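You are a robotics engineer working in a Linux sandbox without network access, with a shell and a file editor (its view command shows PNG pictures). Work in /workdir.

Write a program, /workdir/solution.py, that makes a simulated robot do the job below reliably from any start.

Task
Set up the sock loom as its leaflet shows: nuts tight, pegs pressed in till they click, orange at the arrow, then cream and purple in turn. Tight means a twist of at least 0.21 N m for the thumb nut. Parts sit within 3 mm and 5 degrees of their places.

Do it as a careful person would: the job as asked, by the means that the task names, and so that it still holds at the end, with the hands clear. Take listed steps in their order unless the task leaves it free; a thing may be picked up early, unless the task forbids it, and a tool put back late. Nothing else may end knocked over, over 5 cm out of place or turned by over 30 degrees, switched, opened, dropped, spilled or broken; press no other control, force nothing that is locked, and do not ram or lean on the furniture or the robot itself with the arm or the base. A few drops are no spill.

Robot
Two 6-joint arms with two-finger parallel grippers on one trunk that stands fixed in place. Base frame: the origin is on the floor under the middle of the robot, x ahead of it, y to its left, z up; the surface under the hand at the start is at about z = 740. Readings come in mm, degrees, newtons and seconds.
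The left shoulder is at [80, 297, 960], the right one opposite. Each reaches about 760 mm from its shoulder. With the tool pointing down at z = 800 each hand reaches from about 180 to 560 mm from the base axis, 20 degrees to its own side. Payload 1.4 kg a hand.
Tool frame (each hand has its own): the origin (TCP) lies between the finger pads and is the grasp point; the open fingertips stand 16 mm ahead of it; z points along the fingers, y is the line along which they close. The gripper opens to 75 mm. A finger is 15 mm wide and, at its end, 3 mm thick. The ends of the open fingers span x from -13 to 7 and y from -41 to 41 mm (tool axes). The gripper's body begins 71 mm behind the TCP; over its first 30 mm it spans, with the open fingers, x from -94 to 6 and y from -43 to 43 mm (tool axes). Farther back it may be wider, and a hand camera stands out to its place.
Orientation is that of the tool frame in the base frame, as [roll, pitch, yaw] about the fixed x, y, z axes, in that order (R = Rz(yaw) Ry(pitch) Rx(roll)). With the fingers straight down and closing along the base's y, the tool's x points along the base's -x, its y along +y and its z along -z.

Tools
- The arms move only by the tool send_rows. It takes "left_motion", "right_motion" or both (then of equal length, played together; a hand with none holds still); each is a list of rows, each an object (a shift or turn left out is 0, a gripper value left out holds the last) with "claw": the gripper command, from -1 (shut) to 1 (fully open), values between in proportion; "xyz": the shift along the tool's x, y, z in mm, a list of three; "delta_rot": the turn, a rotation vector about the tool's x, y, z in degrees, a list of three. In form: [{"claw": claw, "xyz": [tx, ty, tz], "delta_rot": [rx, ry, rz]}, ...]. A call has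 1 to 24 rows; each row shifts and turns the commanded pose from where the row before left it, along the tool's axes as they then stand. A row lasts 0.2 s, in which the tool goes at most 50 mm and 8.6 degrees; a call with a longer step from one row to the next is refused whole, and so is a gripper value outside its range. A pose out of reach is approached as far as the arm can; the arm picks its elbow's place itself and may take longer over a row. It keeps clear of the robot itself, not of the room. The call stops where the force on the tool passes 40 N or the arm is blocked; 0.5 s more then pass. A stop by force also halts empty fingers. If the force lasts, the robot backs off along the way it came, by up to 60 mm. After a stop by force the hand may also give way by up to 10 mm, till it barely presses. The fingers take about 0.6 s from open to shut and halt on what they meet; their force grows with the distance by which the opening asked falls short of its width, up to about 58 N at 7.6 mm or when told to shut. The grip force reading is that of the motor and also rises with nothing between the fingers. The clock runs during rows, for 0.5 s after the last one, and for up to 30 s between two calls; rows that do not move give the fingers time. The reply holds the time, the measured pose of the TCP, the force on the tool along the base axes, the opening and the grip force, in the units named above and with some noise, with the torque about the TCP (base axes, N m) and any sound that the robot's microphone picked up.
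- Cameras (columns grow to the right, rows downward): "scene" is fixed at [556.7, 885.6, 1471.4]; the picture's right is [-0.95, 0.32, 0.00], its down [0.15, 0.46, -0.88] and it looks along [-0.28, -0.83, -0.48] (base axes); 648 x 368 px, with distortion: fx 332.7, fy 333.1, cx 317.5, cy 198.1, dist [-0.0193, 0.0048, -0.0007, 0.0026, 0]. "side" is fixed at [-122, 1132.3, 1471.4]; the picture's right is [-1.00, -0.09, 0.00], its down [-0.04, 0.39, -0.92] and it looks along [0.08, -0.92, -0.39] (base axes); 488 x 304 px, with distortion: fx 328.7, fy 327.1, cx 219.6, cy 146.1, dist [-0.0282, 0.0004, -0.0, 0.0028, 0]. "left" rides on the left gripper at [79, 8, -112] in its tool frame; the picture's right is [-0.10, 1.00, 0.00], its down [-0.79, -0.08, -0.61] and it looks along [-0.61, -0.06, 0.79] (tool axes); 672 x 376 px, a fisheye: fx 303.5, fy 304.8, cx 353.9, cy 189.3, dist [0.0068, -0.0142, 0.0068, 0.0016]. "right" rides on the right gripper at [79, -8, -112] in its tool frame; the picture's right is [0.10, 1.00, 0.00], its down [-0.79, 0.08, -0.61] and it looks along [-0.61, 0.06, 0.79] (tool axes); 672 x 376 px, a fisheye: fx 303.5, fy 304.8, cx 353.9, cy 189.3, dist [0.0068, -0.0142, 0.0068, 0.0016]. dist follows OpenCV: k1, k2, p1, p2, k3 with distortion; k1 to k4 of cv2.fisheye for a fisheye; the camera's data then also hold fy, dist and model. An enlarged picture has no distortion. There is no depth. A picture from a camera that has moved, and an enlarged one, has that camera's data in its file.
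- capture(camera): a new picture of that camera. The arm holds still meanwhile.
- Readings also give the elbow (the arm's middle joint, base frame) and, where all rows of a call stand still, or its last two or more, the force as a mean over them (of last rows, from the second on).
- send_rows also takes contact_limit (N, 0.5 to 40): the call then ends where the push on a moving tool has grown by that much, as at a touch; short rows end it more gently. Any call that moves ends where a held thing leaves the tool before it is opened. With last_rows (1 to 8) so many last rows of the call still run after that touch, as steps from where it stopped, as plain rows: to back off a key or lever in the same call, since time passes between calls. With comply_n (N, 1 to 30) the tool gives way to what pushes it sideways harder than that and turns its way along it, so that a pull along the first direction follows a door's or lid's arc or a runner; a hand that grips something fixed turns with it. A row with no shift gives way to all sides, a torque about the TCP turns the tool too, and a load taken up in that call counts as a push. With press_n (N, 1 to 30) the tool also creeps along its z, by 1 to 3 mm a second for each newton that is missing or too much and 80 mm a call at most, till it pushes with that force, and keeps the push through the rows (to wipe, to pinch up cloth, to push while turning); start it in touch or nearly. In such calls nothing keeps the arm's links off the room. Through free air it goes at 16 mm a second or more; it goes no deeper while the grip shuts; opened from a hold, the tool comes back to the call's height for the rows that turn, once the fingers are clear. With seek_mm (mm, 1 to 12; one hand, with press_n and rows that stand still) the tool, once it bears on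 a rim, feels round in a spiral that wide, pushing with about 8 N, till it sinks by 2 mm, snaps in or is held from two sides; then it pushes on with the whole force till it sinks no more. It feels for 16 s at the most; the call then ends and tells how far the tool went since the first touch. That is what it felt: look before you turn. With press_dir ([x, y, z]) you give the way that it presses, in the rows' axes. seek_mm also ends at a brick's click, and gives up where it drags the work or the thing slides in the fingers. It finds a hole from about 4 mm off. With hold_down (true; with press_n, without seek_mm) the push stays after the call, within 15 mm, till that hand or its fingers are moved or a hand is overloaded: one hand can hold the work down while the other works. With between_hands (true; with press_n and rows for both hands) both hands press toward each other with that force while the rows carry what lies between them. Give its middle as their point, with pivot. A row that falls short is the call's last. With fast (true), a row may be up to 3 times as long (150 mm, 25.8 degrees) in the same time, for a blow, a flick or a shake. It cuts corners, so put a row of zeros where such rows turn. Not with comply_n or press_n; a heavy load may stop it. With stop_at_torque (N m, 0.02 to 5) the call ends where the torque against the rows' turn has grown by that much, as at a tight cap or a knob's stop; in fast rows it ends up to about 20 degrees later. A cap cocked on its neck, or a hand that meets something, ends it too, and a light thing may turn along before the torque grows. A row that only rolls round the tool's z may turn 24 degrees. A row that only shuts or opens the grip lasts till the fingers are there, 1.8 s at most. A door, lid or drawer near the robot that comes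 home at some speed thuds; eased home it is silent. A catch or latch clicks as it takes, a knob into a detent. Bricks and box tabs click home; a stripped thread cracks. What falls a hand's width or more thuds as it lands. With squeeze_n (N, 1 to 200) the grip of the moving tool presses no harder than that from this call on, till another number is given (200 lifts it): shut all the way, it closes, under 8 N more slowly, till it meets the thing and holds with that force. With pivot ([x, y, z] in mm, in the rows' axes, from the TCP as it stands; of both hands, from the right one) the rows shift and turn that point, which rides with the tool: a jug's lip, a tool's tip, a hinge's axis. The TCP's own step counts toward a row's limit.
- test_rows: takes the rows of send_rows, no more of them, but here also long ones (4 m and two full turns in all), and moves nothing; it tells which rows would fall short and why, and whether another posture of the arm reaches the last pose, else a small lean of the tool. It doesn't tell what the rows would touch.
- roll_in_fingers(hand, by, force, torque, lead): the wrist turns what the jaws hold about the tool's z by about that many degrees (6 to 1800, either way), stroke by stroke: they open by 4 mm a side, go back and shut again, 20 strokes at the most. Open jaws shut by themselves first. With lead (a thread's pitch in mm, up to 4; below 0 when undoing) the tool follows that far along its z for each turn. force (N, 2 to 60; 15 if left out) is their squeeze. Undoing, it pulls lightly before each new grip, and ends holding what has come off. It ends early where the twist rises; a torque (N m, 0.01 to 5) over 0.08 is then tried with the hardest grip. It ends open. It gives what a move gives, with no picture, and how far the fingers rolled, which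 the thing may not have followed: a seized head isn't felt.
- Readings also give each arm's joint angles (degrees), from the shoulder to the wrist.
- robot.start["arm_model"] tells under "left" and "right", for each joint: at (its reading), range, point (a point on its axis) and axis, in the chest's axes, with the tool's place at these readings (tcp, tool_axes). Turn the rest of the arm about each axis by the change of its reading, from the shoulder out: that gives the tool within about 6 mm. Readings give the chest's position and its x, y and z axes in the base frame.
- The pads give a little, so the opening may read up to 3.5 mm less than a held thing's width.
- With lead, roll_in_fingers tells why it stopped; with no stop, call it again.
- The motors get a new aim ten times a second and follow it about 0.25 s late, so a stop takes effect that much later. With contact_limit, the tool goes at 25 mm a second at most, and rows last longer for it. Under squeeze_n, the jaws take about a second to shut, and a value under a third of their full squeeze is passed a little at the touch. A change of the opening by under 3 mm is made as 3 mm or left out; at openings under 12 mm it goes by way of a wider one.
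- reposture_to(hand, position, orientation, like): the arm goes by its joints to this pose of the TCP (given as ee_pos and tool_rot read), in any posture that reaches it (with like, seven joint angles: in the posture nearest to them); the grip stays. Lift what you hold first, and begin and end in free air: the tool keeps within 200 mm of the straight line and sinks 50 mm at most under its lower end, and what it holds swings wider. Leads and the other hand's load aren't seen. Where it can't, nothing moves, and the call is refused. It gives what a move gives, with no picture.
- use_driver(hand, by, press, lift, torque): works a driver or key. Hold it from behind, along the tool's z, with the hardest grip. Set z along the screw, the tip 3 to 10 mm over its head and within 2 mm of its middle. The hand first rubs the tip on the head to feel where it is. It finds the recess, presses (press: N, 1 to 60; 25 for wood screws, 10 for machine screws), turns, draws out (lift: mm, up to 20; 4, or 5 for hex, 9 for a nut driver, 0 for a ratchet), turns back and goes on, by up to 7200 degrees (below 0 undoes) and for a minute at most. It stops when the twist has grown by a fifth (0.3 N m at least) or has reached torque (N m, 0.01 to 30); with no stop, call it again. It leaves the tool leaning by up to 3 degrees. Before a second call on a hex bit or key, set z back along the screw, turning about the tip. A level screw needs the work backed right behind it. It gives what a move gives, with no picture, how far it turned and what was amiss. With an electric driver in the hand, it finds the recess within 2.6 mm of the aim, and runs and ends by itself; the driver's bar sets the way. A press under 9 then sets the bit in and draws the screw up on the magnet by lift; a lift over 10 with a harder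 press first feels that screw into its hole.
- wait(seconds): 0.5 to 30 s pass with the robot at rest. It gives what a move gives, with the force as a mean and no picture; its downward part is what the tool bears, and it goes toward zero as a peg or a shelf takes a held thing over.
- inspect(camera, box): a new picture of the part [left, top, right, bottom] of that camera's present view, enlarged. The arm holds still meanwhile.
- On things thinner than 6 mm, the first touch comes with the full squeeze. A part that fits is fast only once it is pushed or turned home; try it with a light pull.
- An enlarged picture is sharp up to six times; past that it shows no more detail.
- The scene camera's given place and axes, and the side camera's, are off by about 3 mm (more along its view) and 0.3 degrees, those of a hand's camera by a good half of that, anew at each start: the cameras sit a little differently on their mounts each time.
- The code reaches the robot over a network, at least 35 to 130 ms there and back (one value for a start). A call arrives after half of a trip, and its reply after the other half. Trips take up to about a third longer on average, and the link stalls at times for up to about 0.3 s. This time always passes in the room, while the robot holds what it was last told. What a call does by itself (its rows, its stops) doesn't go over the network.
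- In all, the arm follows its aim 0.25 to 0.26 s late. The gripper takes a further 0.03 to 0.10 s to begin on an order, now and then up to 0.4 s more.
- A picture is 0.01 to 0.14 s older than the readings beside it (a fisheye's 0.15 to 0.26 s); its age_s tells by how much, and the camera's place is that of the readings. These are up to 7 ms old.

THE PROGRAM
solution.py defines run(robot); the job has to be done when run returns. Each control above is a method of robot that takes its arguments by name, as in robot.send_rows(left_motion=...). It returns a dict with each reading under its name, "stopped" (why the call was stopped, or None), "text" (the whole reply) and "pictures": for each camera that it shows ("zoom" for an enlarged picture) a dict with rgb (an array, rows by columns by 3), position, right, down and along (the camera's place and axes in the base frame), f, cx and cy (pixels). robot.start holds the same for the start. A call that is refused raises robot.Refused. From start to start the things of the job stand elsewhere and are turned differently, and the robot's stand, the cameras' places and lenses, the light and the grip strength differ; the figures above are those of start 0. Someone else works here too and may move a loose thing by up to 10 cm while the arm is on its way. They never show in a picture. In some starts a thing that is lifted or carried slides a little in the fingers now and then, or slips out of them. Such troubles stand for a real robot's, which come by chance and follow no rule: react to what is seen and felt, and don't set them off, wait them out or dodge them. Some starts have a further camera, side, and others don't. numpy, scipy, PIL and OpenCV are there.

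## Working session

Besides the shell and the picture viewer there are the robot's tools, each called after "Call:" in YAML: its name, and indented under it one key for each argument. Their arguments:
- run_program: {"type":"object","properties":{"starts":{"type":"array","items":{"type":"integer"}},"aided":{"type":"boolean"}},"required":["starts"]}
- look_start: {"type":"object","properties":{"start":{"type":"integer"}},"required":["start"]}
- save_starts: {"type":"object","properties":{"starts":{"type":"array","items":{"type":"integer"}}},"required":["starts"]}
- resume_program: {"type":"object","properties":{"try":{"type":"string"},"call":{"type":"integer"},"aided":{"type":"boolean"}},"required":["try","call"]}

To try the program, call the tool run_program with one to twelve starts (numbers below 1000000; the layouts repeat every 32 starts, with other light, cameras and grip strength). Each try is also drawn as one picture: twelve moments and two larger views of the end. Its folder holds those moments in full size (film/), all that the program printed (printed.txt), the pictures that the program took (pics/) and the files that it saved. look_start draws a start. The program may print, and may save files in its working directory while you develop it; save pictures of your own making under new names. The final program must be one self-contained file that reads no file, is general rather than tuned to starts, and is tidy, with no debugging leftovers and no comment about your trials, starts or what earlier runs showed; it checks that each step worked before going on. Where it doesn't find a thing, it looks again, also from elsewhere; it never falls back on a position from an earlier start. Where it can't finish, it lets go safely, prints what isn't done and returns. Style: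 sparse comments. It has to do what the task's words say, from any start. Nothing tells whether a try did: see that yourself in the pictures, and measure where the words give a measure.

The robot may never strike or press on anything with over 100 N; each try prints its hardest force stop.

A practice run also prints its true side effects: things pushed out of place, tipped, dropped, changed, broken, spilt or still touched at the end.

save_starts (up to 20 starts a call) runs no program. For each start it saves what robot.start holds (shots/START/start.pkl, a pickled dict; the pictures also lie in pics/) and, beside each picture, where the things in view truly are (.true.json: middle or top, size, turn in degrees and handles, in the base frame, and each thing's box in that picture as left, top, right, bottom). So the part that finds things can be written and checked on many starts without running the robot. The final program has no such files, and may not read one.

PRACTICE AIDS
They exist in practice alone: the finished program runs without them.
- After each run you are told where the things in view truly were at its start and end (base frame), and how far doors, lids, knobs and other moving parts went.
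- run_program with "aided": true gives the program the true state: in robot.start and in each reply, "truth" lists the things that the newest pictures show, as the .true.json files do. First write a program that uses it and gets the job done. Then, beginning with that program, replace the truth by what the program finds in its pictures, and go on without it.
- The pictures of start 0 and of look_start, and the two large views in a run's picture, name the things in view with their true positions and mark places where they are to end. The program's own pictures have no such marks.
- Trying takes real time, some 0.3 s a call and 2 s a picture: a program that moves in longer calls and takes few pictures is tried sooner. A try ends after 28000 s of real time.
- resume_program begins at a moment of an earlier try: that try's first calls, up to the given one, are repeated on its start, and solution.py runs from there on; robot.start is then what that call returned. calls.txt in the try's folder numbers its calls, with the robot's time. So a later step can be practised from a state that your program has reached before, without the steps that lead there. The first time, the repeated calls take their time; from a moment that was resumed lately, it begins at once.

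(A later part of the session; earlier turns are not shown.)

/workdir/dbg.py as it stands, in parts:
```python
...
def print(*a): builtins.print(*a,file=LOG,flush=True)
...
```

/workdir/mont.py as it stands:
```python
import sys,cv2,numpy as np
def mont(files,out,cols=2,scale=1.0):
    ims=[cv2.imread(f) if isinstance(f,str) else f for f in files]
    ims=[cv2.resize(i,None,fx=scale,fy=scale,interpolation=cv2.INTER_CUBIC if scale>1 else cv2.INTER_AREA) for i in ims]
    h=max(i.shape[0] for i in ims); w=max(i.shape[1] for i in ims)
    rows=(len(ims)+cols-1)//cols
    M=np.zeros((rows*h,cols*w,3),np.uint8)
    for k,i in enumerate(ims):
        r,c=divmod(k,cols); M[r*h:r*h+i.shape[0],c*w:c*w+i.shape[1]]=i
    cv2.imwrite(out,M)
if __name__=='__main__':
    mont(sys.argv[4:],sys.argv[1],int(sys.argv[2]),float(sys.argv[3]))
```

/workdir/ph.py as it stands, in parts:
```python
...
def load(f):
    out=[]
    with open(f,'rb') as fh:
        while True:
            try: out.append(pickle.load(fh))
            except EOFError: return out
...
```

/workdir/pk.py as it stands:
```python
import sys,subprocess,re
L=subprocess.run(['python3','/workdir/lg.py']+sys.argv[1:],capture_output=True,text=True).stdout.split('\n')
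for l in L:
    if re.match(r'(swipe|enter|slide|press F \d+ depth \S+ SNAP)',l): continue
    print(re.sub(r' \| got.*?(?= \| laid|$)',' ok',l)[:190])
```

```bash
cd /workdir && cat src/d_find.py
```

```text
# ---------------------------------------------------------------- finding things

PEG_COLOURS = ('orange', 'purple', 'cream')
LEAST = {'orange': 0.42, 'purple': 0.42, 'cream': 0.6, 'brass': 0.55, 'brown': 0.5}


class Backdrop:
    """The yarn box, and the leaflet, which leans back from where the table's warm colour ends."""

    def __init__(self):
        self.feet, self.foot, self.slant = np.zeros((0, 2)), 155.0, 0.0

    def note(self, view):
        P = np.stack(np.meshgrid(np.arange(143, 226), np.arange(-10, 311, 20), TABLE_Z), -1)[:, :, 0]
        rgb = sample(view.rgb, view.project(P)) + 8
        warm = np.log(rgb[..., 0] / rgb[..., 2])
        shown = np.minimum.accumulate(view.sees(P) & (unit(view.pos - P)[..., 2] > 0.7), 1)
        fades = (warm[:, :-6] - warm[:, 6:] > 0.15) & shown[:, 6:]
        self.feet = np.vstack([self.feet, P[np.arange(len(P)), fades.argmax(1) + 4][fades.any(1), :2]])
        if len(self.feet) > 10:
            slants = np.linspace(-0.1, 0.1, 21)
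            feet = self.feet[:, 0] - np.outer(slants, self.feet[:, 1])
            middle = np.median(feet, 1)
            k = np.minimum(np.abs(feet - middle[:, None]), 5).sum(1).argmin()
            self.foot, self.slant = middle[k], slants[k]

    def gap(self, P):
        x, y, z = np.moveaxis(P, -1, 0)
        leaflet = 0.91 * (self.foot + self.slant * y - x) + 0.41 * (z - TABLE_Z)
        return np.minimum(box_gap(P, YARN_BOX), np.maximum(leaflet, -120 - y))


def outline(view, pieces, step):
    """Points along the silhouette of convex pieces, and their outward normals in the picture."""
    hulls = []
    for P in pieces:
        uv = view.project(P)
        order = cv2.convexHull(uv.astype(np.float32), returnPoints=False)[:, 0]
        side = np.roll(uv[order], -1, 0) - uv[order]
        length = norm(side, axis=1) + 1e-9
        hulls.append((P[order], uv[order], side[:, ::-1] * [1, -1] / length[:, None], length))
    points, normals = [], []
    for P, _, out, length in hulls:
        ends = np.cumsum(length)
        along = np.arange(step / 2, min(ends[-1], 4000), step)
        k = np.searchsorted(ends, along)
        Q = P[k] + (np.roll(P, -1, 0) - P)[k] * (1 - (ends[k] - along) / length[k])[:, None]
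        beside = view.project(Q) + 1.5 * out[k]
        bare = np.all([(beside @ n.T - (uv * n).sum(1)).max(1) > 0 for _, uv, n, _ in hulls], 0)
        points.append(Q[bare])
        normals.append(out[k][bare])
    return np.vstack(points), np.vstack(normals)


def find_edges(view, P, normals, reach, colour):
    """Along each normal: the offset of the likeliest edge of something of this colour, its strength and its sidedness."""
    t = np.arange(-int(reach) - 3, int(reach) + 4)
    uv = view.project(P)[:, None] + normals[:, None] * t[:, None]
    S, like = sample(view.rgb, uv) + 14, sample(view.like[colour], uv)
    slope = norm((S[:, 2:] - S[:, :-2]) / S.mean(1, keepdims=True) @ CONTRAST, axis=2)
    before, here, after = slope[:, 1:-3], slope[:, 2:-2], slope[:, 3:-1]
    inside, outside = like[:, :-6], like[:, 6:]
    merit = here / (here + 0.1) * (here >= before) * (here > after) * (0.3 + inside) * (1.3 - 0.8 * outside)
    pick = np.arange(len(P)), (merit * np.exp(-0.5 * (t[3:-3] / reach) ** 2)).argmax(1)
    bulge = np.maximum(2 * here[pick] - before[pick] - after[pick], 1e-6)
    offset = t[3:-3][pick[1]] + np.clip(0.5 * (after[pick] - before[pick]) / bulge, -0.5, 0.5)
    return offset, ramp(here[pick], 0.015, 0.08) * (merit[pick] > 0), (inside - outside)[pick]


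def trace(view, thing, shifts, turns, reaches):
    """Moves the thing's silhouette onto the picture's edges; the score is the share of it that finds them."""
    scale = view.scale(thing.middle())
    spread = np.zeros((6, 6))
    spread[:3, :3], spread[3:, 3:] = shifts, np.radians(turns)
    found, x = thing.moved(thing.p, thing.R), np.zeros(6)
    found.score = 0.0
    for reach in reaches:
        P, normals = outline(view, [place(found.p, found.R, s) for s in SHAPES[thing.kind]], max(1.5, 1.2 * scale))
        seen = view.sees(P)
        found.seen = seen.mean() if len(P) else 0.0
        if found.seen < 0.4:
            return found
        P, normals, reach = P[seen], normals[seen], max(2.0, reach * scale)
        offset, strength, _ = find_edges(view, P, normals, reach, thing.colour)
        J = np.einsum('ij,ijk->ik', normals, pixel_jacobian(view.f, view.pos, view.axes, P, found.p)[1]) @ spread
        step, noise = np.zeros(6), max(0.7, 0.3 * scale)
        for width in (reach, reach / 2, reach / 3, reach / 4):
            weight = strength / (1 + ((offset - J @ step) / max(width, noise)) ** 2) ** 2 / (1.5 * noise) ** 2
            step = np.linalg.solve(J.T * weight @ J + np.eye(6), J.T * weight @ offset - x)
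        x = x + step
        found.p, found.R = thing.p + (spread @ x)[:3], expm((spread @ x)[3:]) @ thing.R
    found.score = np.mean(strength * np.exp(-0.5 * ((offset - J @ step) / noise) ** 2))
    return found


def coloured(view, thing):
    core = thing.beads()[:, :3]
    core = core[view.sees(core)]
    return ramp(sample(view.like[thing.colour], view.project(core)).mean(), 0.15, 0.6) if len(core) else 0.0


def fit(view, thing, shift_sd, turn_sd, reaches=(5, 3, 2, 1.2, 0.8)):
    found = trace(view, thing, np.diag(shift_sd), np.diag(turn_sd), reaches)
    found.score *= coloured(view, found)
    return found


def peg_frame(towards_ball):
    z = unit(towards_ball)
    x = unit(np.cross([0.36, 0.48, 0.8], z))
    return np.array([x, np.cross(z, x), z]).T


def on_floor(view, uv, height):
    for z in (RAIL_Z, RACK_Z, PLATE_Z, MAT_Z, TABLE_Z):
        P = view.on_plane(uv, z + height)
        if floor_at(P) >= z:
            break
    return P


def bars(view, backdrop):
    """Middles, directions and colours of peg-sized bars in the picture, as seen from above."""
    corners = view.on_plane(np.argwhere(view.free[::24, ::24])[:, ::-1] * 24, MAT_Z + 7)[:, :2]
    low = np.clip(np.maximum(corners.min(0), view.pos[:2] - 300), (-260, -500), (100, 400))
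    high = np.maximum(np.minimum(np.minimum(corners.max(0), view.pos[:2] + 300), (235, 470)), low + 60)
    X, Y = np.meshgrid(np.arange(low[0], high[0]), np.arange(low[1], high[1]))
    P = np.stack([X, Y, np.full(X.shape, MAT_Z + 7)], -1)
    uv = view.project(P)
    below = view.on_plane(uv, TABLE_Z + 7)
    over_table = on_table(below, -4) & (backdrop.gap(below) > -5)
    valid = (view.sees(P) & over_table & (unit(view.pos - P)[..., 2] > 0.6)).astype(np.float32)
    image = np.log(sample(view.rgb, uv) + 14) @ CONTRAST
    gx, gy = (cv2.Sobel(image, -1, a, 1 - a, scale=0.25) for a in (1, 0))
    xx, xy, yy = (gx * gx).sum(2), (gx * gy).sum(2), (gy * gy).sum(2)
    likes = [sample(view.like[c], uv) * valid for c in PEG_COLOURS]
    U, V = np.meshgrid(np.arange(-32, 33), np.arange(-32, 33))
    angles, best, which = np.radians(np.arange(0, 180, 9)), np.zeros(X.shape, np.float32), np.zeros(X.shape + (2,), int)
    for turn, a in enumerate(angles):
        c, s = float(np.cos(a)), float(np.sin(a))
        along, across = U * c + V * s, V * c - U * s

        def mean(values, mask):
            return cv2.filter2D(values, -1, mask.astype(np.float32) / mask.sum(), borderType=cv2.BORDER_CONSTANT)

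        def edges(i, j):
            slope = np.sqrt(np.abs(xx * i * i + 2 * xy * i * j + yy * j * j)) - 0.5 * np.sqrt(np.abs(xx * j * j - 2 * xy * i * j + yy * i * i))
            return cv2.dilate(slope.clip(0) / (slope.clip(0) + 0.06) * valid, np.ones((3, 3), np.uint8))

        flank, end = edges(-s, c), edges(c, s)
        flanks = np.minimum(*[mean(flank, (np.abs(along) < 20) & (np.abs(across - d) < 0.8)) for d in (6, -6)])
        ends = np.minimum(*[mean(end, (np.abs(along - d) < 1.5) & (np.abs(across) < 3)) for d in (26, -26)])
        for colour, like in enumerate(likes):
            score = (flanks + 0.5 * ends) * mean(like, (np.abs(along) < 24) & (np.abs(across) < 3.5))
            which[score > best] = turn, colour
            best = np.maximum(best, score)
    peaks = np.argwhere((best > 0.4) & (best == cv2.dilate(best, np.ones((11, 11), np.uint8))))
    for i, j in sorted(peaks, key=lambda peak: -best[tuple(peak)])[:22]:
        a, colour = which[i, j]
        yield P[i, j], np.array([np.cos(angles[a]), np.sin(angles[a]), 0]), PEG_COLOURS[colour]


def lying_peg(view, middle, way, colour):
    head, collar = on_floor(view, view.project(middle + 19 * way), HEAD), on_floor(view, view.project(middle - 15 * way), 7.5)
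    return fit(view, Thing('peg', colour, head, peg_frame(head - collar)), (4, 4, 0.4), (1.5, 1.5, 10))


def ground_gap(thing):
    spheres = thing.beads()
    return (box_gap(spheres[:, :3], GROUND) - spheres[:, 3] + 0.4).min()


def tilted(view, level):
    """The thing as found lying level, unless it fits clearly better when propped up on something."""
    if not 0.7 * LEAST[level.colour] < level.score < 0.85:
        return level
    free = level
    for _ in range(1 + (ground_gap(level) < -6)):
        free = fit(view, free, (5, 5, 4), (14, 14, 8), (5, 3, 2, 1.2, 0.8))
        free.p = free.p - (view.pos - free.middle()) / (view.pos - free.middle())[2] * ground_gap(free)
    free = fit(view, free, (2, 2, 0.5), (6, 6, 4), (2, 1.2, 0.8))
    lead = 0.08 if ground_gap(level) > -6 else -0.1
    return free if free.score > level.score + lead and norm(logm(free.R @ level.R.T)[:2]) < 0.6 else level


def peg_in(hole, colour, score=1.0):
    return Thing('peg', colour, hole - PEG_COLLAR * UP, np.eye(3), score)


def standing_peg(view, hole):
    core = view.project(peg_in(hole, None).beads()[:7, :3])
    colour = next((c for c in PEG_COLOURS[:2] if sample(view.like[c], core).mean() > 0.5), 'cream')
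    return peg_in(hole, colour, max(0.01, fit(view, peg_in(hole, colour), (0.8, 0.8, 1), (1, 1, 1), (2.5, 1.5, 1, 0.8)).score))


def blobs(view, colour, width, z):
    size = int(width * view.f / max(view.pos[2] - z, 100)) | 1
    mask = cv2.morphologyEx(((view.like[colour] > 0.5) * view.free).astype(np.uint8), cv2.MORPH_OPEN, np.ones((size, size), np.uint8))
    for contour in cv2.findContours(mask, cv2.RETR_EXTERNAL, cv2.CHAIN_APPROX_NONE)[0]:
        (x, y), (a, b), turn = cv2.minAreaRect(view.on_plane(contour[:, 0], z)[:, :2].astype(np.float32))
        if on_table(np.array([x, y]), 0):
            yield np.array([x, y, z]), max(a, b), min(a, b), turn + 90 * (b > a)


def lying_nut(view, middle):
    return fit(view, Thing('nut', 'brass', on_floor(view, view.project(middle), 10) + 5 * UP, np.eye(3)), (5, 5, 0.4), (1, 1, 1))


def lying_bridge(view, middle, turn):
    guess = Thing('bridge', 'brown', on_floor(view, view.project(middle), 6) + rot('z', turn) @ [-20, 0, 6], rot('z', turn))
    found = tilted(view, fit(view, guess, (6, 6, 0.4), (1, 1, 8), (9, 6, 4, 2, 1.2, 0.8)))
    ways = [found, found.moved(found.at(40, 0, 0), found.R @ rot('z', 180))]
    return min(ways, key=lambda t: hole_shade(view, t.p, t.R, 3.8) + hole_shade(view, t.at(HOLE_SPAN, 0, 0), t.R, 4.2))


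def lying_thing(view, kind, colour, middle, way):
    if kind == 'bridge':
        return lying_bridge(view, middle, heading(way))
    if kind == 'nut':
        return tilted(view, lying_nut(view, middle))
    return max((tilted(view, lying_peg(view, middle, s * way, colour)) for s in (1, -1)), key=lambda t: t.score)


def hole_shade(view, p, R, radius):
    """Brightness within a would-be hole against that round it."""
    inner, outer = (sample(view.rgb, view.project(place(p, R, lathe((0, r))))).mean() + 5 for r in (0.55 * radius, radius + 2.5))
    return inner / outer


def overlap(a, b):
    A, B = a.beads(), b.beads()
    return (A[:, None, 3] + B[:, 3] - norm(A[:, None, :3] - B[:, :3], axis=2)).max()


def hidden(view, P, things, margin):
    """Which points lie in line with these things in this view."""
    spheres = np.vstack([np.zeros((0, 4))] + [t.beads() for t in things])
    off = norm(np.cross(unit(P[:, None] - view.pos), spheres[:, :3] - view.pos), axis=2)
    return np.any(off < spheres[:, 3] + margin, 1)


def alike(a, b):
    return a.colour == b.colour and norm(a.p - b.p) < 8


def lying_things(view, known, backdrop, least):
    guesses = [(t.kind, t.colour, t.middle(), t.R[:, 2 if t.kind == 'peg' else 0]) for t in known]
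    guesses += [('peg', colour, middle, way) for middle, way, colour in bars(view, backdrop)]
    for middle, length, width, _ in blobs(view, 'brass', 4, MAT_Z + 8):
        if 14 < width and length < 75:
            guesses.append(('nut', 'brass', middle, UP))
    for middle, length, width, turn in blobs(view, 'brown', 12, MAT_Z + 8):
        if 25 < width < 75 and 60 < length < 125:
            guesses.append(('bridge', 'brown', middle, rot('z', turn)[:, 0]))
    kept = []
    for thing in sorted((lying_thing(view, *guess) for guess in guesses), key=lambda t: -t.score * (1 + t.seen)):
        free = ground_gap(thing) > -2 and backdrop.gap(thing.middle()) > 5
        bar = (least if free else LEAST)[thing.colour]
        if any(t.colour == thing.colour and norm(t.middle() - thing.middle()) < 7 for t in known):
            credible = thing.score > min(bar, LEAST[thing.colour] - 0.1) and thing.seen > 0.6
        else:
            credible = thing.score > bar and thing.seen > 0.9
        possible = on_table(thing.middle(), 3) and backdrop.gap(thing.middle()) > 2
        if credible and possible and unit(view.pos - thing.middle())[2] > 0.55 and all(overlap(thing, other) < 5 for other in kept):
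            kept.append(thing)
    return kept
```

```bash
cd /workdir && cat lg.py dv.py dbg2.py; ls runs/039_start166 | head; ls shots/166 shots/166/pics
```

```text
import sys,re
# compact log: lg.py RUN [from_t] [to_t]
L=open('/workdir/runs/%s/log.txt'%sys.argv[1]).read().split('\n'); a=float(sys.argv[2]) if len(sys.argv)>2 else 0; b=float(sys.argv[3]) if len(sys.argv)>3 else 1e9
t=0; out=[]
for l in L:
    m=re.match(r't(\d+) ',l)
    if m: t=int(m.group(1))
    if not a<=t<=b: continue
    l=re.sub(r'\s+',' ',l.strip()).replace('[ ','[')
    m=re.match(r'measure (\S+) p \[(.*?)\]( b (\S+) side (\S+))? (v\d+)',l)
    if m: out[-1]+=' m%s%s'%(m.group(1)[1:],'(%s,%s)%s'%(m.group(4).split('.')[0],m.group(5).split('.')[0],m.group(6)) if m.group(3) else m.group(6)); continue
    l=re.sub(r' ?head pan, tilt: \[.*?\]','',l)
    if re.fullmatch(r'! t\d+( heard: snap)?',l): continue
    if l.startswith('wall') or l.startswith('got') or l.startswith('recover') or l.startswith('laid') or l.startswith('on stud'): out[-1]+=' | '+l; continue
    if out and out[-1].startswith(l[:30]) and l.startswith('Trouble'): out[-1]+='+'; continue
    out.append(l.replace('the commanded pose is now the measured one',''))
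print('\n'.join(out))
import sys,pickle,glob,cv2,numpy as np
from mont import mont
import importlib.util
def module():
    src=''.join(open(f).read() for f in sorted(glob.glob('/workdir/src/*.py')))
    open('/workdir/v/sol_mod.py','w').write(src); sys.path.insert(0,'/workdir/v'); import sol_mod; return sol_mod
def load(run):
    V=[];f=open(f'/workdir/runs/{run}/views.pkl','rb')
    while True:
        try: V.append(pickle.load(f))
        except EOFError: break
    F=sorted(glob.glob(f'/workdir/runs/{run}/pics/*zoom*.png'),key=lambda s:int(s.split('/')[-1].split('_')[0]))
    W={d['n']:d for d in V}; V=[]
    for n,name in enumerate(F): V.append(dict(W[n] if n in W else V[-1],file=name,n=n))
    try:
        f=open(f'/workdir/runs/{run}/extra.pkl','rb')
        while True:
            n,T=pickle.load(f); V[n].setdefault('extra',[]).extend(T)
    except (EOFError,FileNotFoundError): pass
    try:
        f=open(f'/workdir/runs/{run}/after.pkl','rb')
        while True:
            n,T=pickle.load(f); V[n]['things']=T
    except (EOFError,FileNotFoundError): pass
    for d in V:
        if d.get('held'):
            k,c,p,R,s=d['held'];P,Q=d['tool'];d['things']=d['things']+[(k,c,P+Q@p,Q@R,s)]
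    return V
def view(S,d):
    d=dict(d);d['rgb']=cv2.imread(d['file'])[...,::-1]
    v=S.View(d,d.get('mount') or S.camera_mount(d['hand']),d['opening']);v.pos,v.axes=d['pos'],d['axes'];v.raw=d['rgb'][...,::-1].copy();return v
def draw(S,v,im,things,col=(0,255,0)):
    for k,c,p,R,s in things:
        for part in S.SHAPES[k]:
            uv=v.project(S.place(p,R,part))
            if np.abs(uv).max()<3000: cv2.polylines(im,[cv2.convexHull((uv*8).astype(np.int32))],True,col,1,cv2.LINE_AA,3)
if __name__=='__main__':
    S=module();V=load(sys.argv[1]);ims=[]
    for i in sys.argv[4:]:
        d=V[int(i.rstrip('te'))];v=view(S,d);im=v.raw
        if i.endswith('t'): draw(S,v,im,d['things']+d.get('extra',[]))
        if i.endswith('e'): draw(S,v,im,d.get('extra',[]))
        if d.get('mask'): im[v.free<.5]//=2
        im=im[::-1,::-1].copy();cv2.putText(im,'%s %s'%(i,d['tag']),(10,30),0,1,(0,0,255),2);ims.append(im)
    mont(ims,'/workdir/v/a.png',int(sys.argv[2]),float(sys.argv[3]))
# ---- job tracing
import traceback
def T(): return 't%.0f'%LAST.get('t',0)
def deg(R):
    y=heading(R[:,1])-90; Q=rot('z',-y)@R
    return 'yaw %.0f lean %.0f side %.0f'%((y+180)%360-180,np.degrees(np.arctan2(Q[0,2],-Q[2,2])),np.degrees(np.arcsin(R[2,1])))
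def desc(t): return '%s%s %s h%.0f e%.0f s%.2f'%(t.colour,' STAND' if t.standing() else '',t.middle(),heading(-t.R[:,2] if t.kind=='peg' else t.R[:,0]),np.degrees(np.arcsin(t.R[2,2 if t.kind=='peg' else 0])),t.score)
def wrap(cls,name,before=None,after=None):
    f=getattr(cls,name)
    def g(self,*a,**k):
        old=TAG[0]
        if cls is Job and name!='observe': TAG[0]=name
        if before: before(self,*a,**k)
        try: r=f(self,*a,**k)
        finally: TAG[0]=old
        if after: after(self,r,*a,**k)
        return r
    setattr(cls,name,g)
def held(a):
    h=a.held; return 'p %s b %.1f side %.1f'%(h.p,swing(h),np.degrees(np.arcsin(np.clip(-h.R[1,2],-1,1)))) if h.kind=='peg' else 'p %s'%h.p
wrap(Job,'take',lambda s,arm,t,g,f:print(T(),'PICK' if f else 'CARRY',arm.hand,desc(t),deg(g.R),'open %d w %.0f cost %.1f d%.1f'%(g.opening,g.width,g.cost,arm.daring),'head' if g.by_head else '','v%d'%NVIEW[0]),
     lambda s,r,arm,t,g,f:print('   got w %.1f'%arm.opening,held(arm),'' if apart(s.grasp,g.p,g.R)<1 else 'replanned '+deg(s.grasp.R)))
wrap(Job,'swipe',lambda s,goal:print('   swipe to',goal,'from %.0f'%swing(s.arm.held)))
_ps=plan_swipe
def plan_swipe(arm,goal):
    r=_ps(arm,goal); print('      wall',r[0][-1],deg(r[1]),'gain %.0f n %d'%(r[3],len(r[0]))); return r
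wrap(Arm,'measure',None,lambda a,r,*x,**k:print('      measure %.2f'%r,held(a),'v%d'%(NVIEW[0]-1)))
def post_enter(s,r,hole,yaw,o): print('   enter',hole[:2],'yaw %.0f q2 %.0f'%(yaw,s.arm.q[2]),o,'seen',rot('z',-yaw)@(s.arm.tip()-hole),'IN' if r is None else 'miss')
wrap(Job,'enter',None,post_enter)
wrap(Arm,'draws_out',None,lambda a,r:print('   draws_out',r,LAST.pop('d',''),'w %.1f'%a.opening,T(),'v%d'%NVIEW[0]))
wrap(Job,'review',None,lambda s,r:print(T(),'review v%d'%NVIEW[0]))
def pre_push(a,point,force,sway=0): LAST['F']=max(LAST.get('F',0),force)
wrap(Arm,'push',pre_push)
wrap(Job,'press',lambda s,*a:LAST.update(F=0),lambda s,r,h,f,sway=0:print('   %s F %.0f'%('rock' if sway else 'press',LAST['F']),'depth %.1f'%r,'SNAP' if 'snap' in s.arm.heard else 'none',s.arm.held.refused))
def post_slide(s,r,mark,R,off,way,tilt):
    if s.arm.held.kind!='peg': print('   slide',mark[1],'q2 %.0f'%s.arm.q[2],off[:2],'->',s.arm.tip()-mark)
wrap(Job,'slide_in',None,post_slide)
def pre_rails(s,hand): LAST['rails']=[]; LAST['tw']=[]
wrap(Job,'drop_between_rails',pre_rails,lambda s,r,h:print('   rails',LAST.pop('rails')))
def post_follow(a,r,path,*x,**k):
    if 'rails' in LAST and len(path)==14 and x: LAST['rails'].append((round(float(a.tip()[2]),1),round(float(a.held.carried(*a.pose()).at(60,0,-12)[2]),1)))
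wrap(Arm,'follow',None,post_follow)
wrap(Job,'lay',None,lambda s,r:print('   laid',deg(s.arm.pose()[1]),s.arm.pose()[0]))
wrap(Job,'fit_on_stud',None,lambda s,r:print('   on stud',deg(s.arm.pose()[1]),T()))
wrap(Job,'tighten',lambda s,stud:(LAST.update(tw=[]),print(T(),'tighten',stud)),lambda s,r,stud:print('   tight',s.arm.hand,deg(s.arm.pose()[1]),len(LAST['tw']),np.array(LAST['tw'][-14:]).round(2).tolist()))
wrap(Arm,'follow',None,lambda a,r,*x,**k:LAST['tw'].append(a.twist) if k.get('slack')==10 else None)
wrap(Job,'survey',None,lambda s,r,*a:print(T(),'survey',{c:len(s.loose(c)) for c in list(PLACES)+[None]},'v%d'%NVIEW[0]))
wrap(Job,'recover',lambda s:print('   recover',T(),s.arm.pose()[0],'w',s.arm.opening,'v%d'%NVIEW[0],LAST.pop('rails','')))
wrap(Job,'fit_peg')
def logged_things(s,r):
    with open('after.pkl','ab') as fh: pickle.dump((r.n,[(t.kind,t.colour,t.p,t.R,t.score) for t in s.things]),fh)
wrap(Job,'observe',None,logged_things)
def summary(s,r): print('END',T(),'open',{c:len(s.open_places(c)) for c in PLACES},'tight',len(s.tight),'fails',len(s.failed),'cpu %.0f'%time.process_time(),'MB',resource.getrusage(0).ru_maxrss//1024)
wrap(Job,'finish',None,summary)

_print=print
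def print(*a):
    _print(*a)
    if a and a[0]=='Trouble:' and not isinstance(a[1],Trouble): _print(traceback.format_exc())
def run(robot):
    job=Job(robot)
    try: job.work()
    except TimeUp: print('TIME UP')
    except Exception: print('CRASH',traceback.format_exc())
    job.finish()
wrap(Job,'confirm',None,lambda s,r,t:print('   confirm',desc(t),any(overlap(u,t)>5 for u in s.lying()),T()))
after.pkl
calls.txt
film
film.png
log.txt
pics
printed.txt
solution.py
views.pkl
shots/166:
pics
start.pkl

shots/166/pics:
000_left.json
000_left.png
000_left.true.json
000_right.json
000_right.png
000_right.true.json
000_scene.json
000_scene.png
000_scene.true.json
000_side.json
000_side.png
000_side.true.json
```

```bash
cd /workdir && python3 pk.py 039_start166 2>/dev/null | cut -c1-220 | head -80; python3 - <<'E'
import json
for c in ('scene','side','left','right'):
    d=json.load(open(f'/workdir/shots/166/pics/000_{c}.true.json'))
    T=d if isinstance(d,list) else d.get('things',d)
    print(c,len(T))
    if c=='scene':
        for t in T: print(t)
E
```

```text
MODE F 0.0
t65 survey {'brown': 1, 'brass': 2, 'orange': 0, 'purple': 0, 'cream': 8, None: 8} v16
t102 survey {'brown': 2, 'brass': 2, 'orange': 1, 'purple': 6, 'cream': 8, None: 0} v23
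t138 survey {'brown': 2, 'brass': 2, 'orange': 1, 'purple': 6, 'cream': 8, None: 0} v32
t176 survey {'brown': 2, 'brass': 2, 'orange': 1, 'purple': 6, 'cream': 8, None: 0} v40
t176 PICK right brown [-135.4 152.6 756.2] h91 e-1 s0.87 yaw 91 lean 9 side -0 open 60 w 43 cost 0.0 d0.7 v40 ok
rails [(760.3, 760.8)] | on stud yaw 90 lean 10 side -5 t296
t296 PICK right brown [111. -132.3 756.2] h72 e-1 s0.77 yaw -108 lean 1 side 1 open 60 w 43 cost 19.5 d0.7 v46 ok
rails [(769.6, 768.2), (769.8, 768.6), (769.9, 768.5), (761.8, 760.4)] | on stud yaw 91 lean 0 side -5 t410
t410 PICK right brass [-137.7 -56.3 759. ] h0 e1 s0.91 yaw -60 lean 10 side 1 open 45 w 27 cost 0.0 d0.7 v50 ok
t487 tighten [0. -173. 785.]
tight right yaw 107 lean 0 side 0 42 [0.03, 0.07, 0.1, 0.04, 0.06, 0.11, 0.09, 0.09, 0.1, 0.13, 0.39, 0.3, 0.36, 0.46]
t732 PICK right brass [-124.7 40.6 758.9] h-0 e-0 s0.89 yaw 75 lean 20 side -0 open 45 w 27 cost 0.3 d0.7 v55 ok
t794 tighten [0. 173. 785.]
tight left yaw 63 lean -0 side -0 43 [0.09, 0.07, 0.1, 0.07, 0.05, 0.05, 0.09, 0.08, 0.09, 0.22, 0.29, 0.35, 0.43, 0.46]
t1066 PICK left orange [-28.3 430.3 747.1] h171 e-2 s0.75 yaw -9 lean -12 side -0 open 20 w 13 cost 7.9 d0.7 head v60 ok
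t1152 PICK left purple STAND [-77. 275. 779.] h-180 e90 s0.85 yaw -120 lean 15 side 0 open 23 w 13 cost 0.3 d0.7 head v69 ok
t1203 PICK left purple STAND [-9. 275. 779.] h-180 e90 s0.83 yaw -120 lean 15 side 0 open 23 w 13 cost 0.3 d0.7 head v73 ok
t1246 PICK left purple [-103. 392.9 758.7] h81 e-2 s0.82 yaw -99 lean -12 side -0 open 27 w 13 cost 7.8 d0.7 head v77 ok
t1316 PICK left purple [76.7 386.3 757.8] h-15 e-1 s0.69 yaw -15 lean 31 side 0 open 27 w 13 cost 9.5 d0.7 head v83 ok
t1406 PICK left purple [123.5 340.3 758.5] h-57 e1 s0.78 yaw -57 lean 49 side 0 open 27 w 13 cost 12.7 d0.7 head v91 ok
t1495 CARRY left purple [-181.3 302.1 758. ] h-73 e-2 s0.64 yaw 9 lean -5 side -2 open 67 w 51 cost 2.6 d0.7 v101 ok | laid yaw -160 lean 20 side -0 [-96.8 31. 799.1]
t1542 PICK right purple [-102.5 27.8 757.7] h117 e-1 s0.87 yaw 117 lean 31 side 0 open 27 w 13 cost 6.9 d0.7 head v104 ok
t1661 survey {'brown': 0, 'brass': 0, 'orange': 0, 'purple': 0, 'cream': 8, None: 0} v120
t1696 survey {'brown': 0, 'brass': 0, 'orange': 0, 'purple': 0, 'cream': 8, None: 0} v128
t1736 survey {'brown': 0, 'brass': 0, 'orange': 0, 'purple': 0, 'cream': 8, None: 0} v136
t1774 survey {'brown': 0, 'brass': 0, 'orange': 0, 'purple': 0, 'cream': 8, None: 0} v144
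t1815 survey {'brown': 0, 'brass': 0, 'orange': 0, 'purple': 0, 'cream': 8, None: 0} v153
t1851 survey {'brown': 0, 'brass': 0, 'orange': 0, 'purple': 0, 'cream': 8, None: 0} v161
t1881 survey {'brown': 0, 'brass': 0, 'orange': 0, 'purple': 0, 'cream': 8, None: 0} v168
t1924 survey {'brown': 0, 'brass': 0, 'orange': 0, 'purple': 0, 'cream': 8, None: 0} v178
Not done: 1 x purple peg not fitted; 8 x cream peg not fitted
END t1931 open {'brown': 0, 'brass': 0, 'orange': 0, 'purple': 1, 'cream': 8} tight 2 fails 0 cpu 202 MB 298


scene 16
{'name': 'loom bridge', 'centre': [255.0, 62.0, 757.0], 'size': [92.0, 43.0, 12.0], 'yaw': -90.0, 'tilt': 0, 'foot_top_z': [751.0, 763.0], 'box': [266, 259, 283, 274]}
{'name': 'loom bridge', 'centre': [501.0, -222.0, 757.0], 'size': [92.0, 43.0, 12.0], 'yaw': -108.0, 'tilt': 0, 'foot_top_z': [751.0, 763.0], 'box': [189, 240, 206, 251]}
{'name': 'thumb nut', 'centre': [265.0, -50.0, 758.0], 'size': [28.0, 28.0, 15.0], 'yaw': -90.0, 'tilt': 0, 'foot_top_z': [751.0, 766.0], 'box': [262, 251, 269, 258]}
{'name': 'thumb nut', 'centre': [252.0, -146.0, 758.0], 'size': [28.0, 28.0, 15.0], 'yaw': -43.0, 'tilt': 0, 'foot_top_z': [751.0, 766.0], 'box': [260, 243, 268, 248]}
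{'name': 'loom peg', 'centre': [361.0, 340.0, 747.0], 'size': [15.0, 15.0, 52.0], 'yaw': 79.0, 'tilt': 90, 'foot_top_z': [737.0, 758.0], 'box': [249, 306, 267, 312]}
{'name': 'loom peg', 'centre': [381.0, -547.0, 747.0], 'size': [15.0, 15.0, 52.0], 'yaw': -65.0, 'tilt': 90, 'foot_top_z': [740.0, 755.0], 'box': [214, 219, 225, 223]}
{'name': 'loom peg', 'centre': [210.0, 213.0, 758.0], 'size': [15.0, 15.0, 52.0], 'yaw': -166.0, 'tilt': 90, 'foot_top_z': [749.0, 767.0], 'box': [293, 278, 302, 287]}
{'name': 'loom peg', 'centre': [245.0, -365.0, 779.0], 'size': [15.0, 15.0, 52.0], 'yaw': -90.0, 'tilt': 0, 'foot_top_z': [753.0, 805.0], 'box': [254, 218, 258, 227]}
{'name': 'loom peg', 'centre': [287.0, 303.0, 758.0], 'size': [15.0, 15.0, 52.0], 'yaw': -9.0, 'tilt': 90, 'foot_top_z': [749.0, 767.0], 'box': [277, 292, 283, 301]}
{'name': 'loom peg', 'centre': [241.0, -535.0, 747.0], 'size': [15.0, 15.0, 52.0], 'yaw': 89.0, 'tilt': 90, 'foot_top_z': [738.0, 756.0], 'box': [245, 217, 255, 221]}
{'name': 'loom peg', 'centre': [313.0, 185.0, 779.0], 'size': [15.0, 15.0, 52.0], 'yaw': -90.0, 'tilt': 0, 'foot_top_z': [753.0, 805.0], 'box': [262, 269, 267, 282]}
{'name': 'loom peg', 'centre': [306.0, -335.0, 758.0], 'size': [15.0, 15.0, 52.0], 'yaw': -90.0, 'tilt': 90, 'foot_top_z': [749.0, 767.0], 'box': [237, 230, 249, 234]}
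{'name': 'loom peg', 'centre': [381.0, 185.0, 779.0], 'size': [15.0, 15.0, 52.0], 'yaw': -90.0, 'tilt': 0, 'foot_top_z': [753.0, 805.0], 'box': [241, 271, 245, 284]}
{'name': 'loom peg', 'centre': [381.0, -365.0, 779.0], 'size': [15.0, 15.0, 52.0], 'yaw': -90.0, 'tilt': 0, 'foot_top_z': [753.0, 805.0], 'box': [222, 220, 226, 231]}
{'name': 'loom peg', 'centre': [467.0, 296.0, 758.0], 'size': [15.0, 15.0, 52.0], 'yaw': -105.0, 'tilt': 90, 'foot_top_z': [749.0, 767.0], 'box': [211, 301, 229, 306]}
{'name': 'loom peg', 'centre': [430.0, -483.0, 758.0], 'size': [15.0, 15.0, 52.0], 'yaw': -112.0, 'tilt': 90, 'foot_top_z': [749.0, 767.0], 'box': [204, 222, 215, 226]}
side 16
left 16
right 16
```

View /workdir/runs/039_start166/film.png

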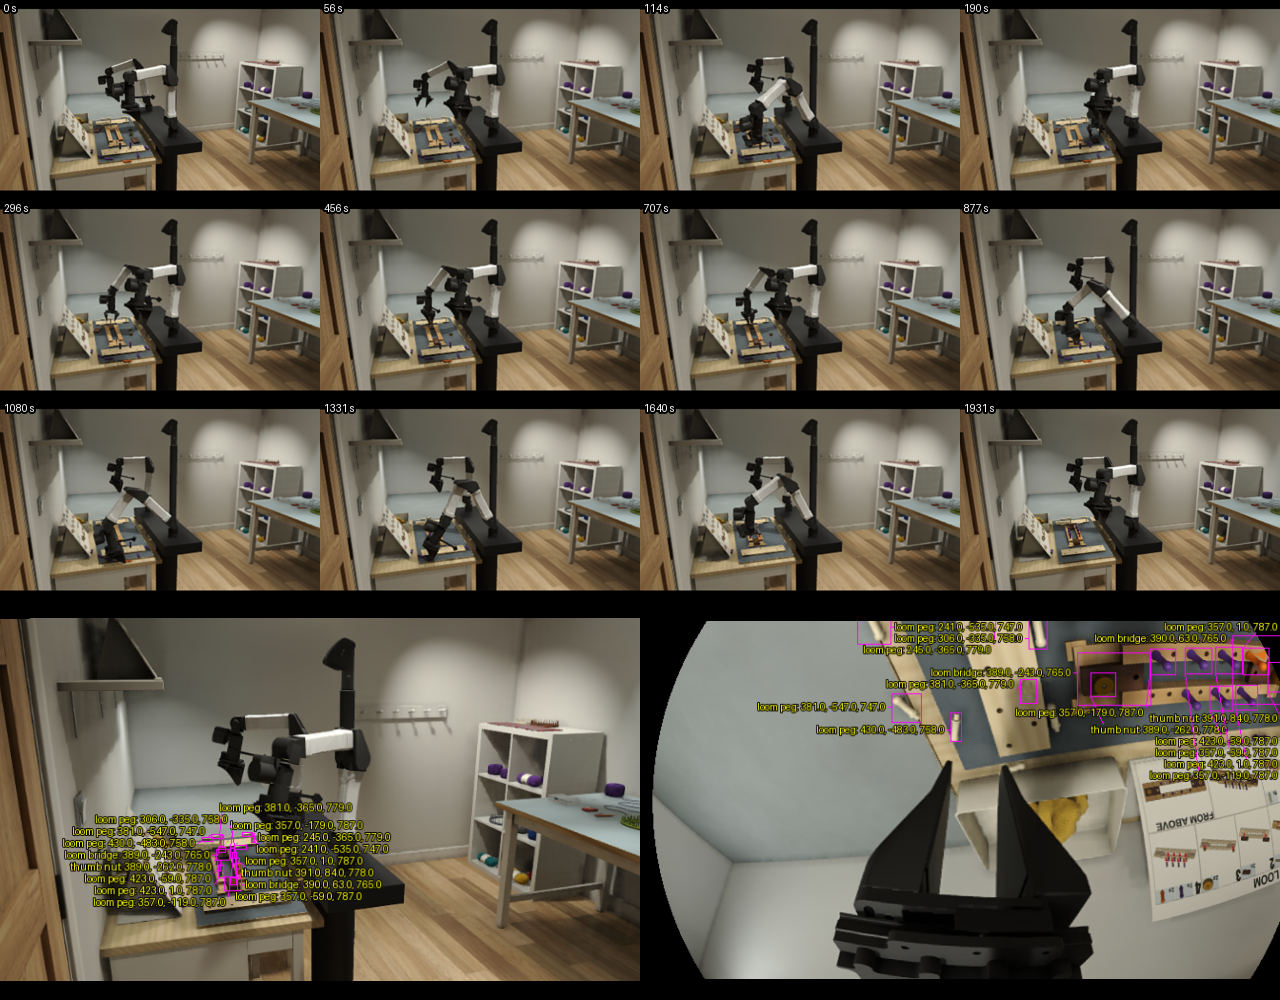

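```bash
cd /workdir && for r in 034_start134 032_start38; do echo $r; python3 pk.py $r 2>/dev/null | grep -E "purple|orange" | cut -c1-170 | head -24; done; python3 dv.py 039_start166 3 0.62 16t 17t 18t 19t 20t 21t 22t 23t 24t
```

```text
034_start134
t64 survey {'brown': 1, 'brass': 2, 'orange': 0, 'purple': 0, 'cream': 7, None: 8} v16
t101 survey {'brown': 2, 'brass': 2, 'orange': 1, 'purple': 7, 'cream': 7, None: 0} v23
t1152 PICK left orange [-29.4 429.9 746.5] h170 e-0 s0.85 yaw -10 lean -10 side -0 open 20 w 13 cost 8.6 d0.7 head v63 ok
t1226 PICK left purple STAND [-9. 275. 779.] h-180 e90 s0.82 yaw -120 lean 15 side 0 open 23 w 13 cost 0.2 d0.7 head v69 ok
t1289 PICK left purple STAND [-77. 275. 779.] h-180 e90 s0.84 yaw -120 lean 15 side 0 open 23 w 13 cost 0.3 d0.7 head v76 ok
t1338 PICK left purple [-103.1 392.9 758.2] h82 e-1 s0.80 yaw -98 lean -11 side -0 open 27 w 13 cost 7.8 d0.7 head v80 ok
t1436 PICK left purple [76.7 386.4 758. ] h-16 e-2 s0.62 yaw -16 lean 32 side 0 open 27 w 13 cost 9.5 d0.7 head v92 ok
t1557 PICK left purple [123.6 340.1 758.5] h-57 e1 s0.77 yaw -57 lean 49 side 0 open 27 w 13 cost 12.6 d0.7 head v106 ok
t1632 CARRY left purple [171.3 227.1 746.8] h-98 e-1 s0.74 yaw -0 lean 30 side -1 open 67 w 51 cost 2.6 d0.7 v112 ok | laid yaw -100 lean 19 side -0 [-124.1 -40.8 805.1]
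t1677 PICK right purple [-126.3 -50.4 758. ] h162 e-2 s0.75 yaw -18 lean -12 side -0 open 27 w 13 cost 6.7 d0.7 head v115 ok
t1751 CARRY left purple [-181.2 301.9 758.1] h-73 e-2 s0.67 yaw 9 lean -5 side -2 open 67 w 51 cost 2.9 d0.7 v121 ok | laid yaw -100 lean 20 side 0 [-147.2 140.9 803. ]
confirm purple [-149.1 138.7 757.9] h176 e-1 s0.72 True t1800
t1800 PICK right purple [-149. 140.2 757.9] h177 e-1 s0.86 yaw -3 lean -6 side -0 open 27 w 13 cost 6.8 d0.7 head v125 ok
t2510 survey {'brown': 0, 'brass': 0, 'orange': 0, 'purple': 0, 'cream': 0, None: 0} v192
t2554 survey {'brown': 0, 'brass': 0, 'orange': 0, 'purple': 0, 'cream': 0, None: 0} v202
t2594 survey {'brown': 0, 'brass': 0, 'orange': 0, 'purple': 0, 'cream': 0, None: 0} v210
t2641 survey {'brown': 0, 'brass': 0, 'orange': 0, 'purple': 0, 'cream': 0, None: 0} v221
t2682 survey {'brown': 0, 'brass': 0, 'orange': 0, 'purple': 0, 'cream': 0, None: 0} v230
t2728 survey {'brown': 0, 'brass': 0, 'orange': 0, 'purple': 0, 'cream': 0, None: 0} v239
t2765 survey {'brown': 0, 'brass': 0, 'orange': 0, 'purple': 0, 'cream': 0, None: 0} v247
t2807 survey {'brown': 0, 'brass': 0, 'orange': 0, 'purple': 0, 'cream': 0, None: 0} v256
END t2813 open {'brown': 0, 'brass': 0, 'orange': 0, 'purple': 0, 'cream': 1} tight 2 fails 22 cpu 325 MB 357
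032_start38
t60 survey {'brown': 1, 'brass': 2, 'orange': 0, 'purple': 0, 'cream': 8, None: 8} v16
t93 survey {'brown': 2, 'brass': 2, 'orange': 1, 'purple': 6, 'cream': 8, None: 0} v23
t898 PICK left orange [-29.6 430.1 746.5] h170 e-0 s0.46 yaw -10 lean -10 side -0 open 20 w 13 cost 8.3 d0.0 head v45 ok
t992 PICK left purple STAND [-77. 275. 779.] h-180 e90 s0.84 yaw -120 lean 15 side 0 open 23 w 13 cost 0.2 d0.0 head v54 ok
t1038 PICK left purple STAND [-9. 275. 779.] h-180 e90 s0.81 yaw -120 lean 15 side 0 open 23 w 13 cost 0.3 d0.0 head v58 ok
t1099 PICK left purple [-102.3 392.7 758.1] h82 e-1 s0.85 yaw -98 lean -11 side -0 open 27 w 13 cost 7.8 d0.0 head v65 ok
t1226 PICK left purple [76.8 386.2 758. ] h-15 e-2 s0.66 yaw -15 lean 32 side 0 open 27 w 13 cost 9.5 d0.0 head v83 ok
t1343 PICK left purple [124. 338.9 757.4] h-57 e0 s0.76 yaw -57 lean 50 side 0 open 20 w 13 cost 13.9 d0.0 head v97 ok
t1410 CARRY left purple [-181. 302.2 758.2] h-73 e-2 s0.68 yaw 17 lean 5 side -2 open 59 w 51 cost 9.8 d0.0 v103
Trouble: the purple peg is not where it was | recover t1418 [-183.9 302.1 805.9] w 58.8 v104
t1429 CARRY left purple [-180.5 302.7 757.9] h-75 e-1 s0.78 yaw -76 lean 22 side -18 open 19 w 10 cost 7.5 d0.0 v106 ok | laid yaw -100 lean 19 side -1 [-152.8 -15.4 801.
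t1471 PICK right purple [-159.1 -25.5 757.4] h-100 e0 s0.74 yaw 80 lean -10 side 0 open 27 w 13 cost 6.7 d0.0 head v109 ok
t1571 survey {'brown': 0, 'brass': 0, 'orange': 0, 'purple': 0, 'cream': 8, None: 0} v124
t1611 survey {'brown': 0, 'brass': 0, 'orange': 0, 'purple': 0, 'cream': 8, None: 0} v133
t1642 survey {'brown': 0, 'brass': 0, 'orange': 0, 'purple': 0, 'cream': 8, None: 0} v141
t1679 survey {'brown': 0, 'brass': 0, 'orange': 0, 'purple': 0, 'cream': 8, None: 0} v149
t1721 survey {'brown': 0, 'brass': 0, 'orange': 0, 'purple': 0, 'cream': 8, None: 0} v158
t1756 survey {'brown': 0, 'brass': 0, 'orange': 0, 'purple': 0, 'cream': 8, None: 0} v166
Not done: 1 x purple peg not fitted; 8 x cream peg not fitted
END t1762 open {'brown': 0, 'brass': 0, 'orange': 0, 'purple': 1, 'cream': 8} tight 2 fails 1 cpu 145 MB 291
```

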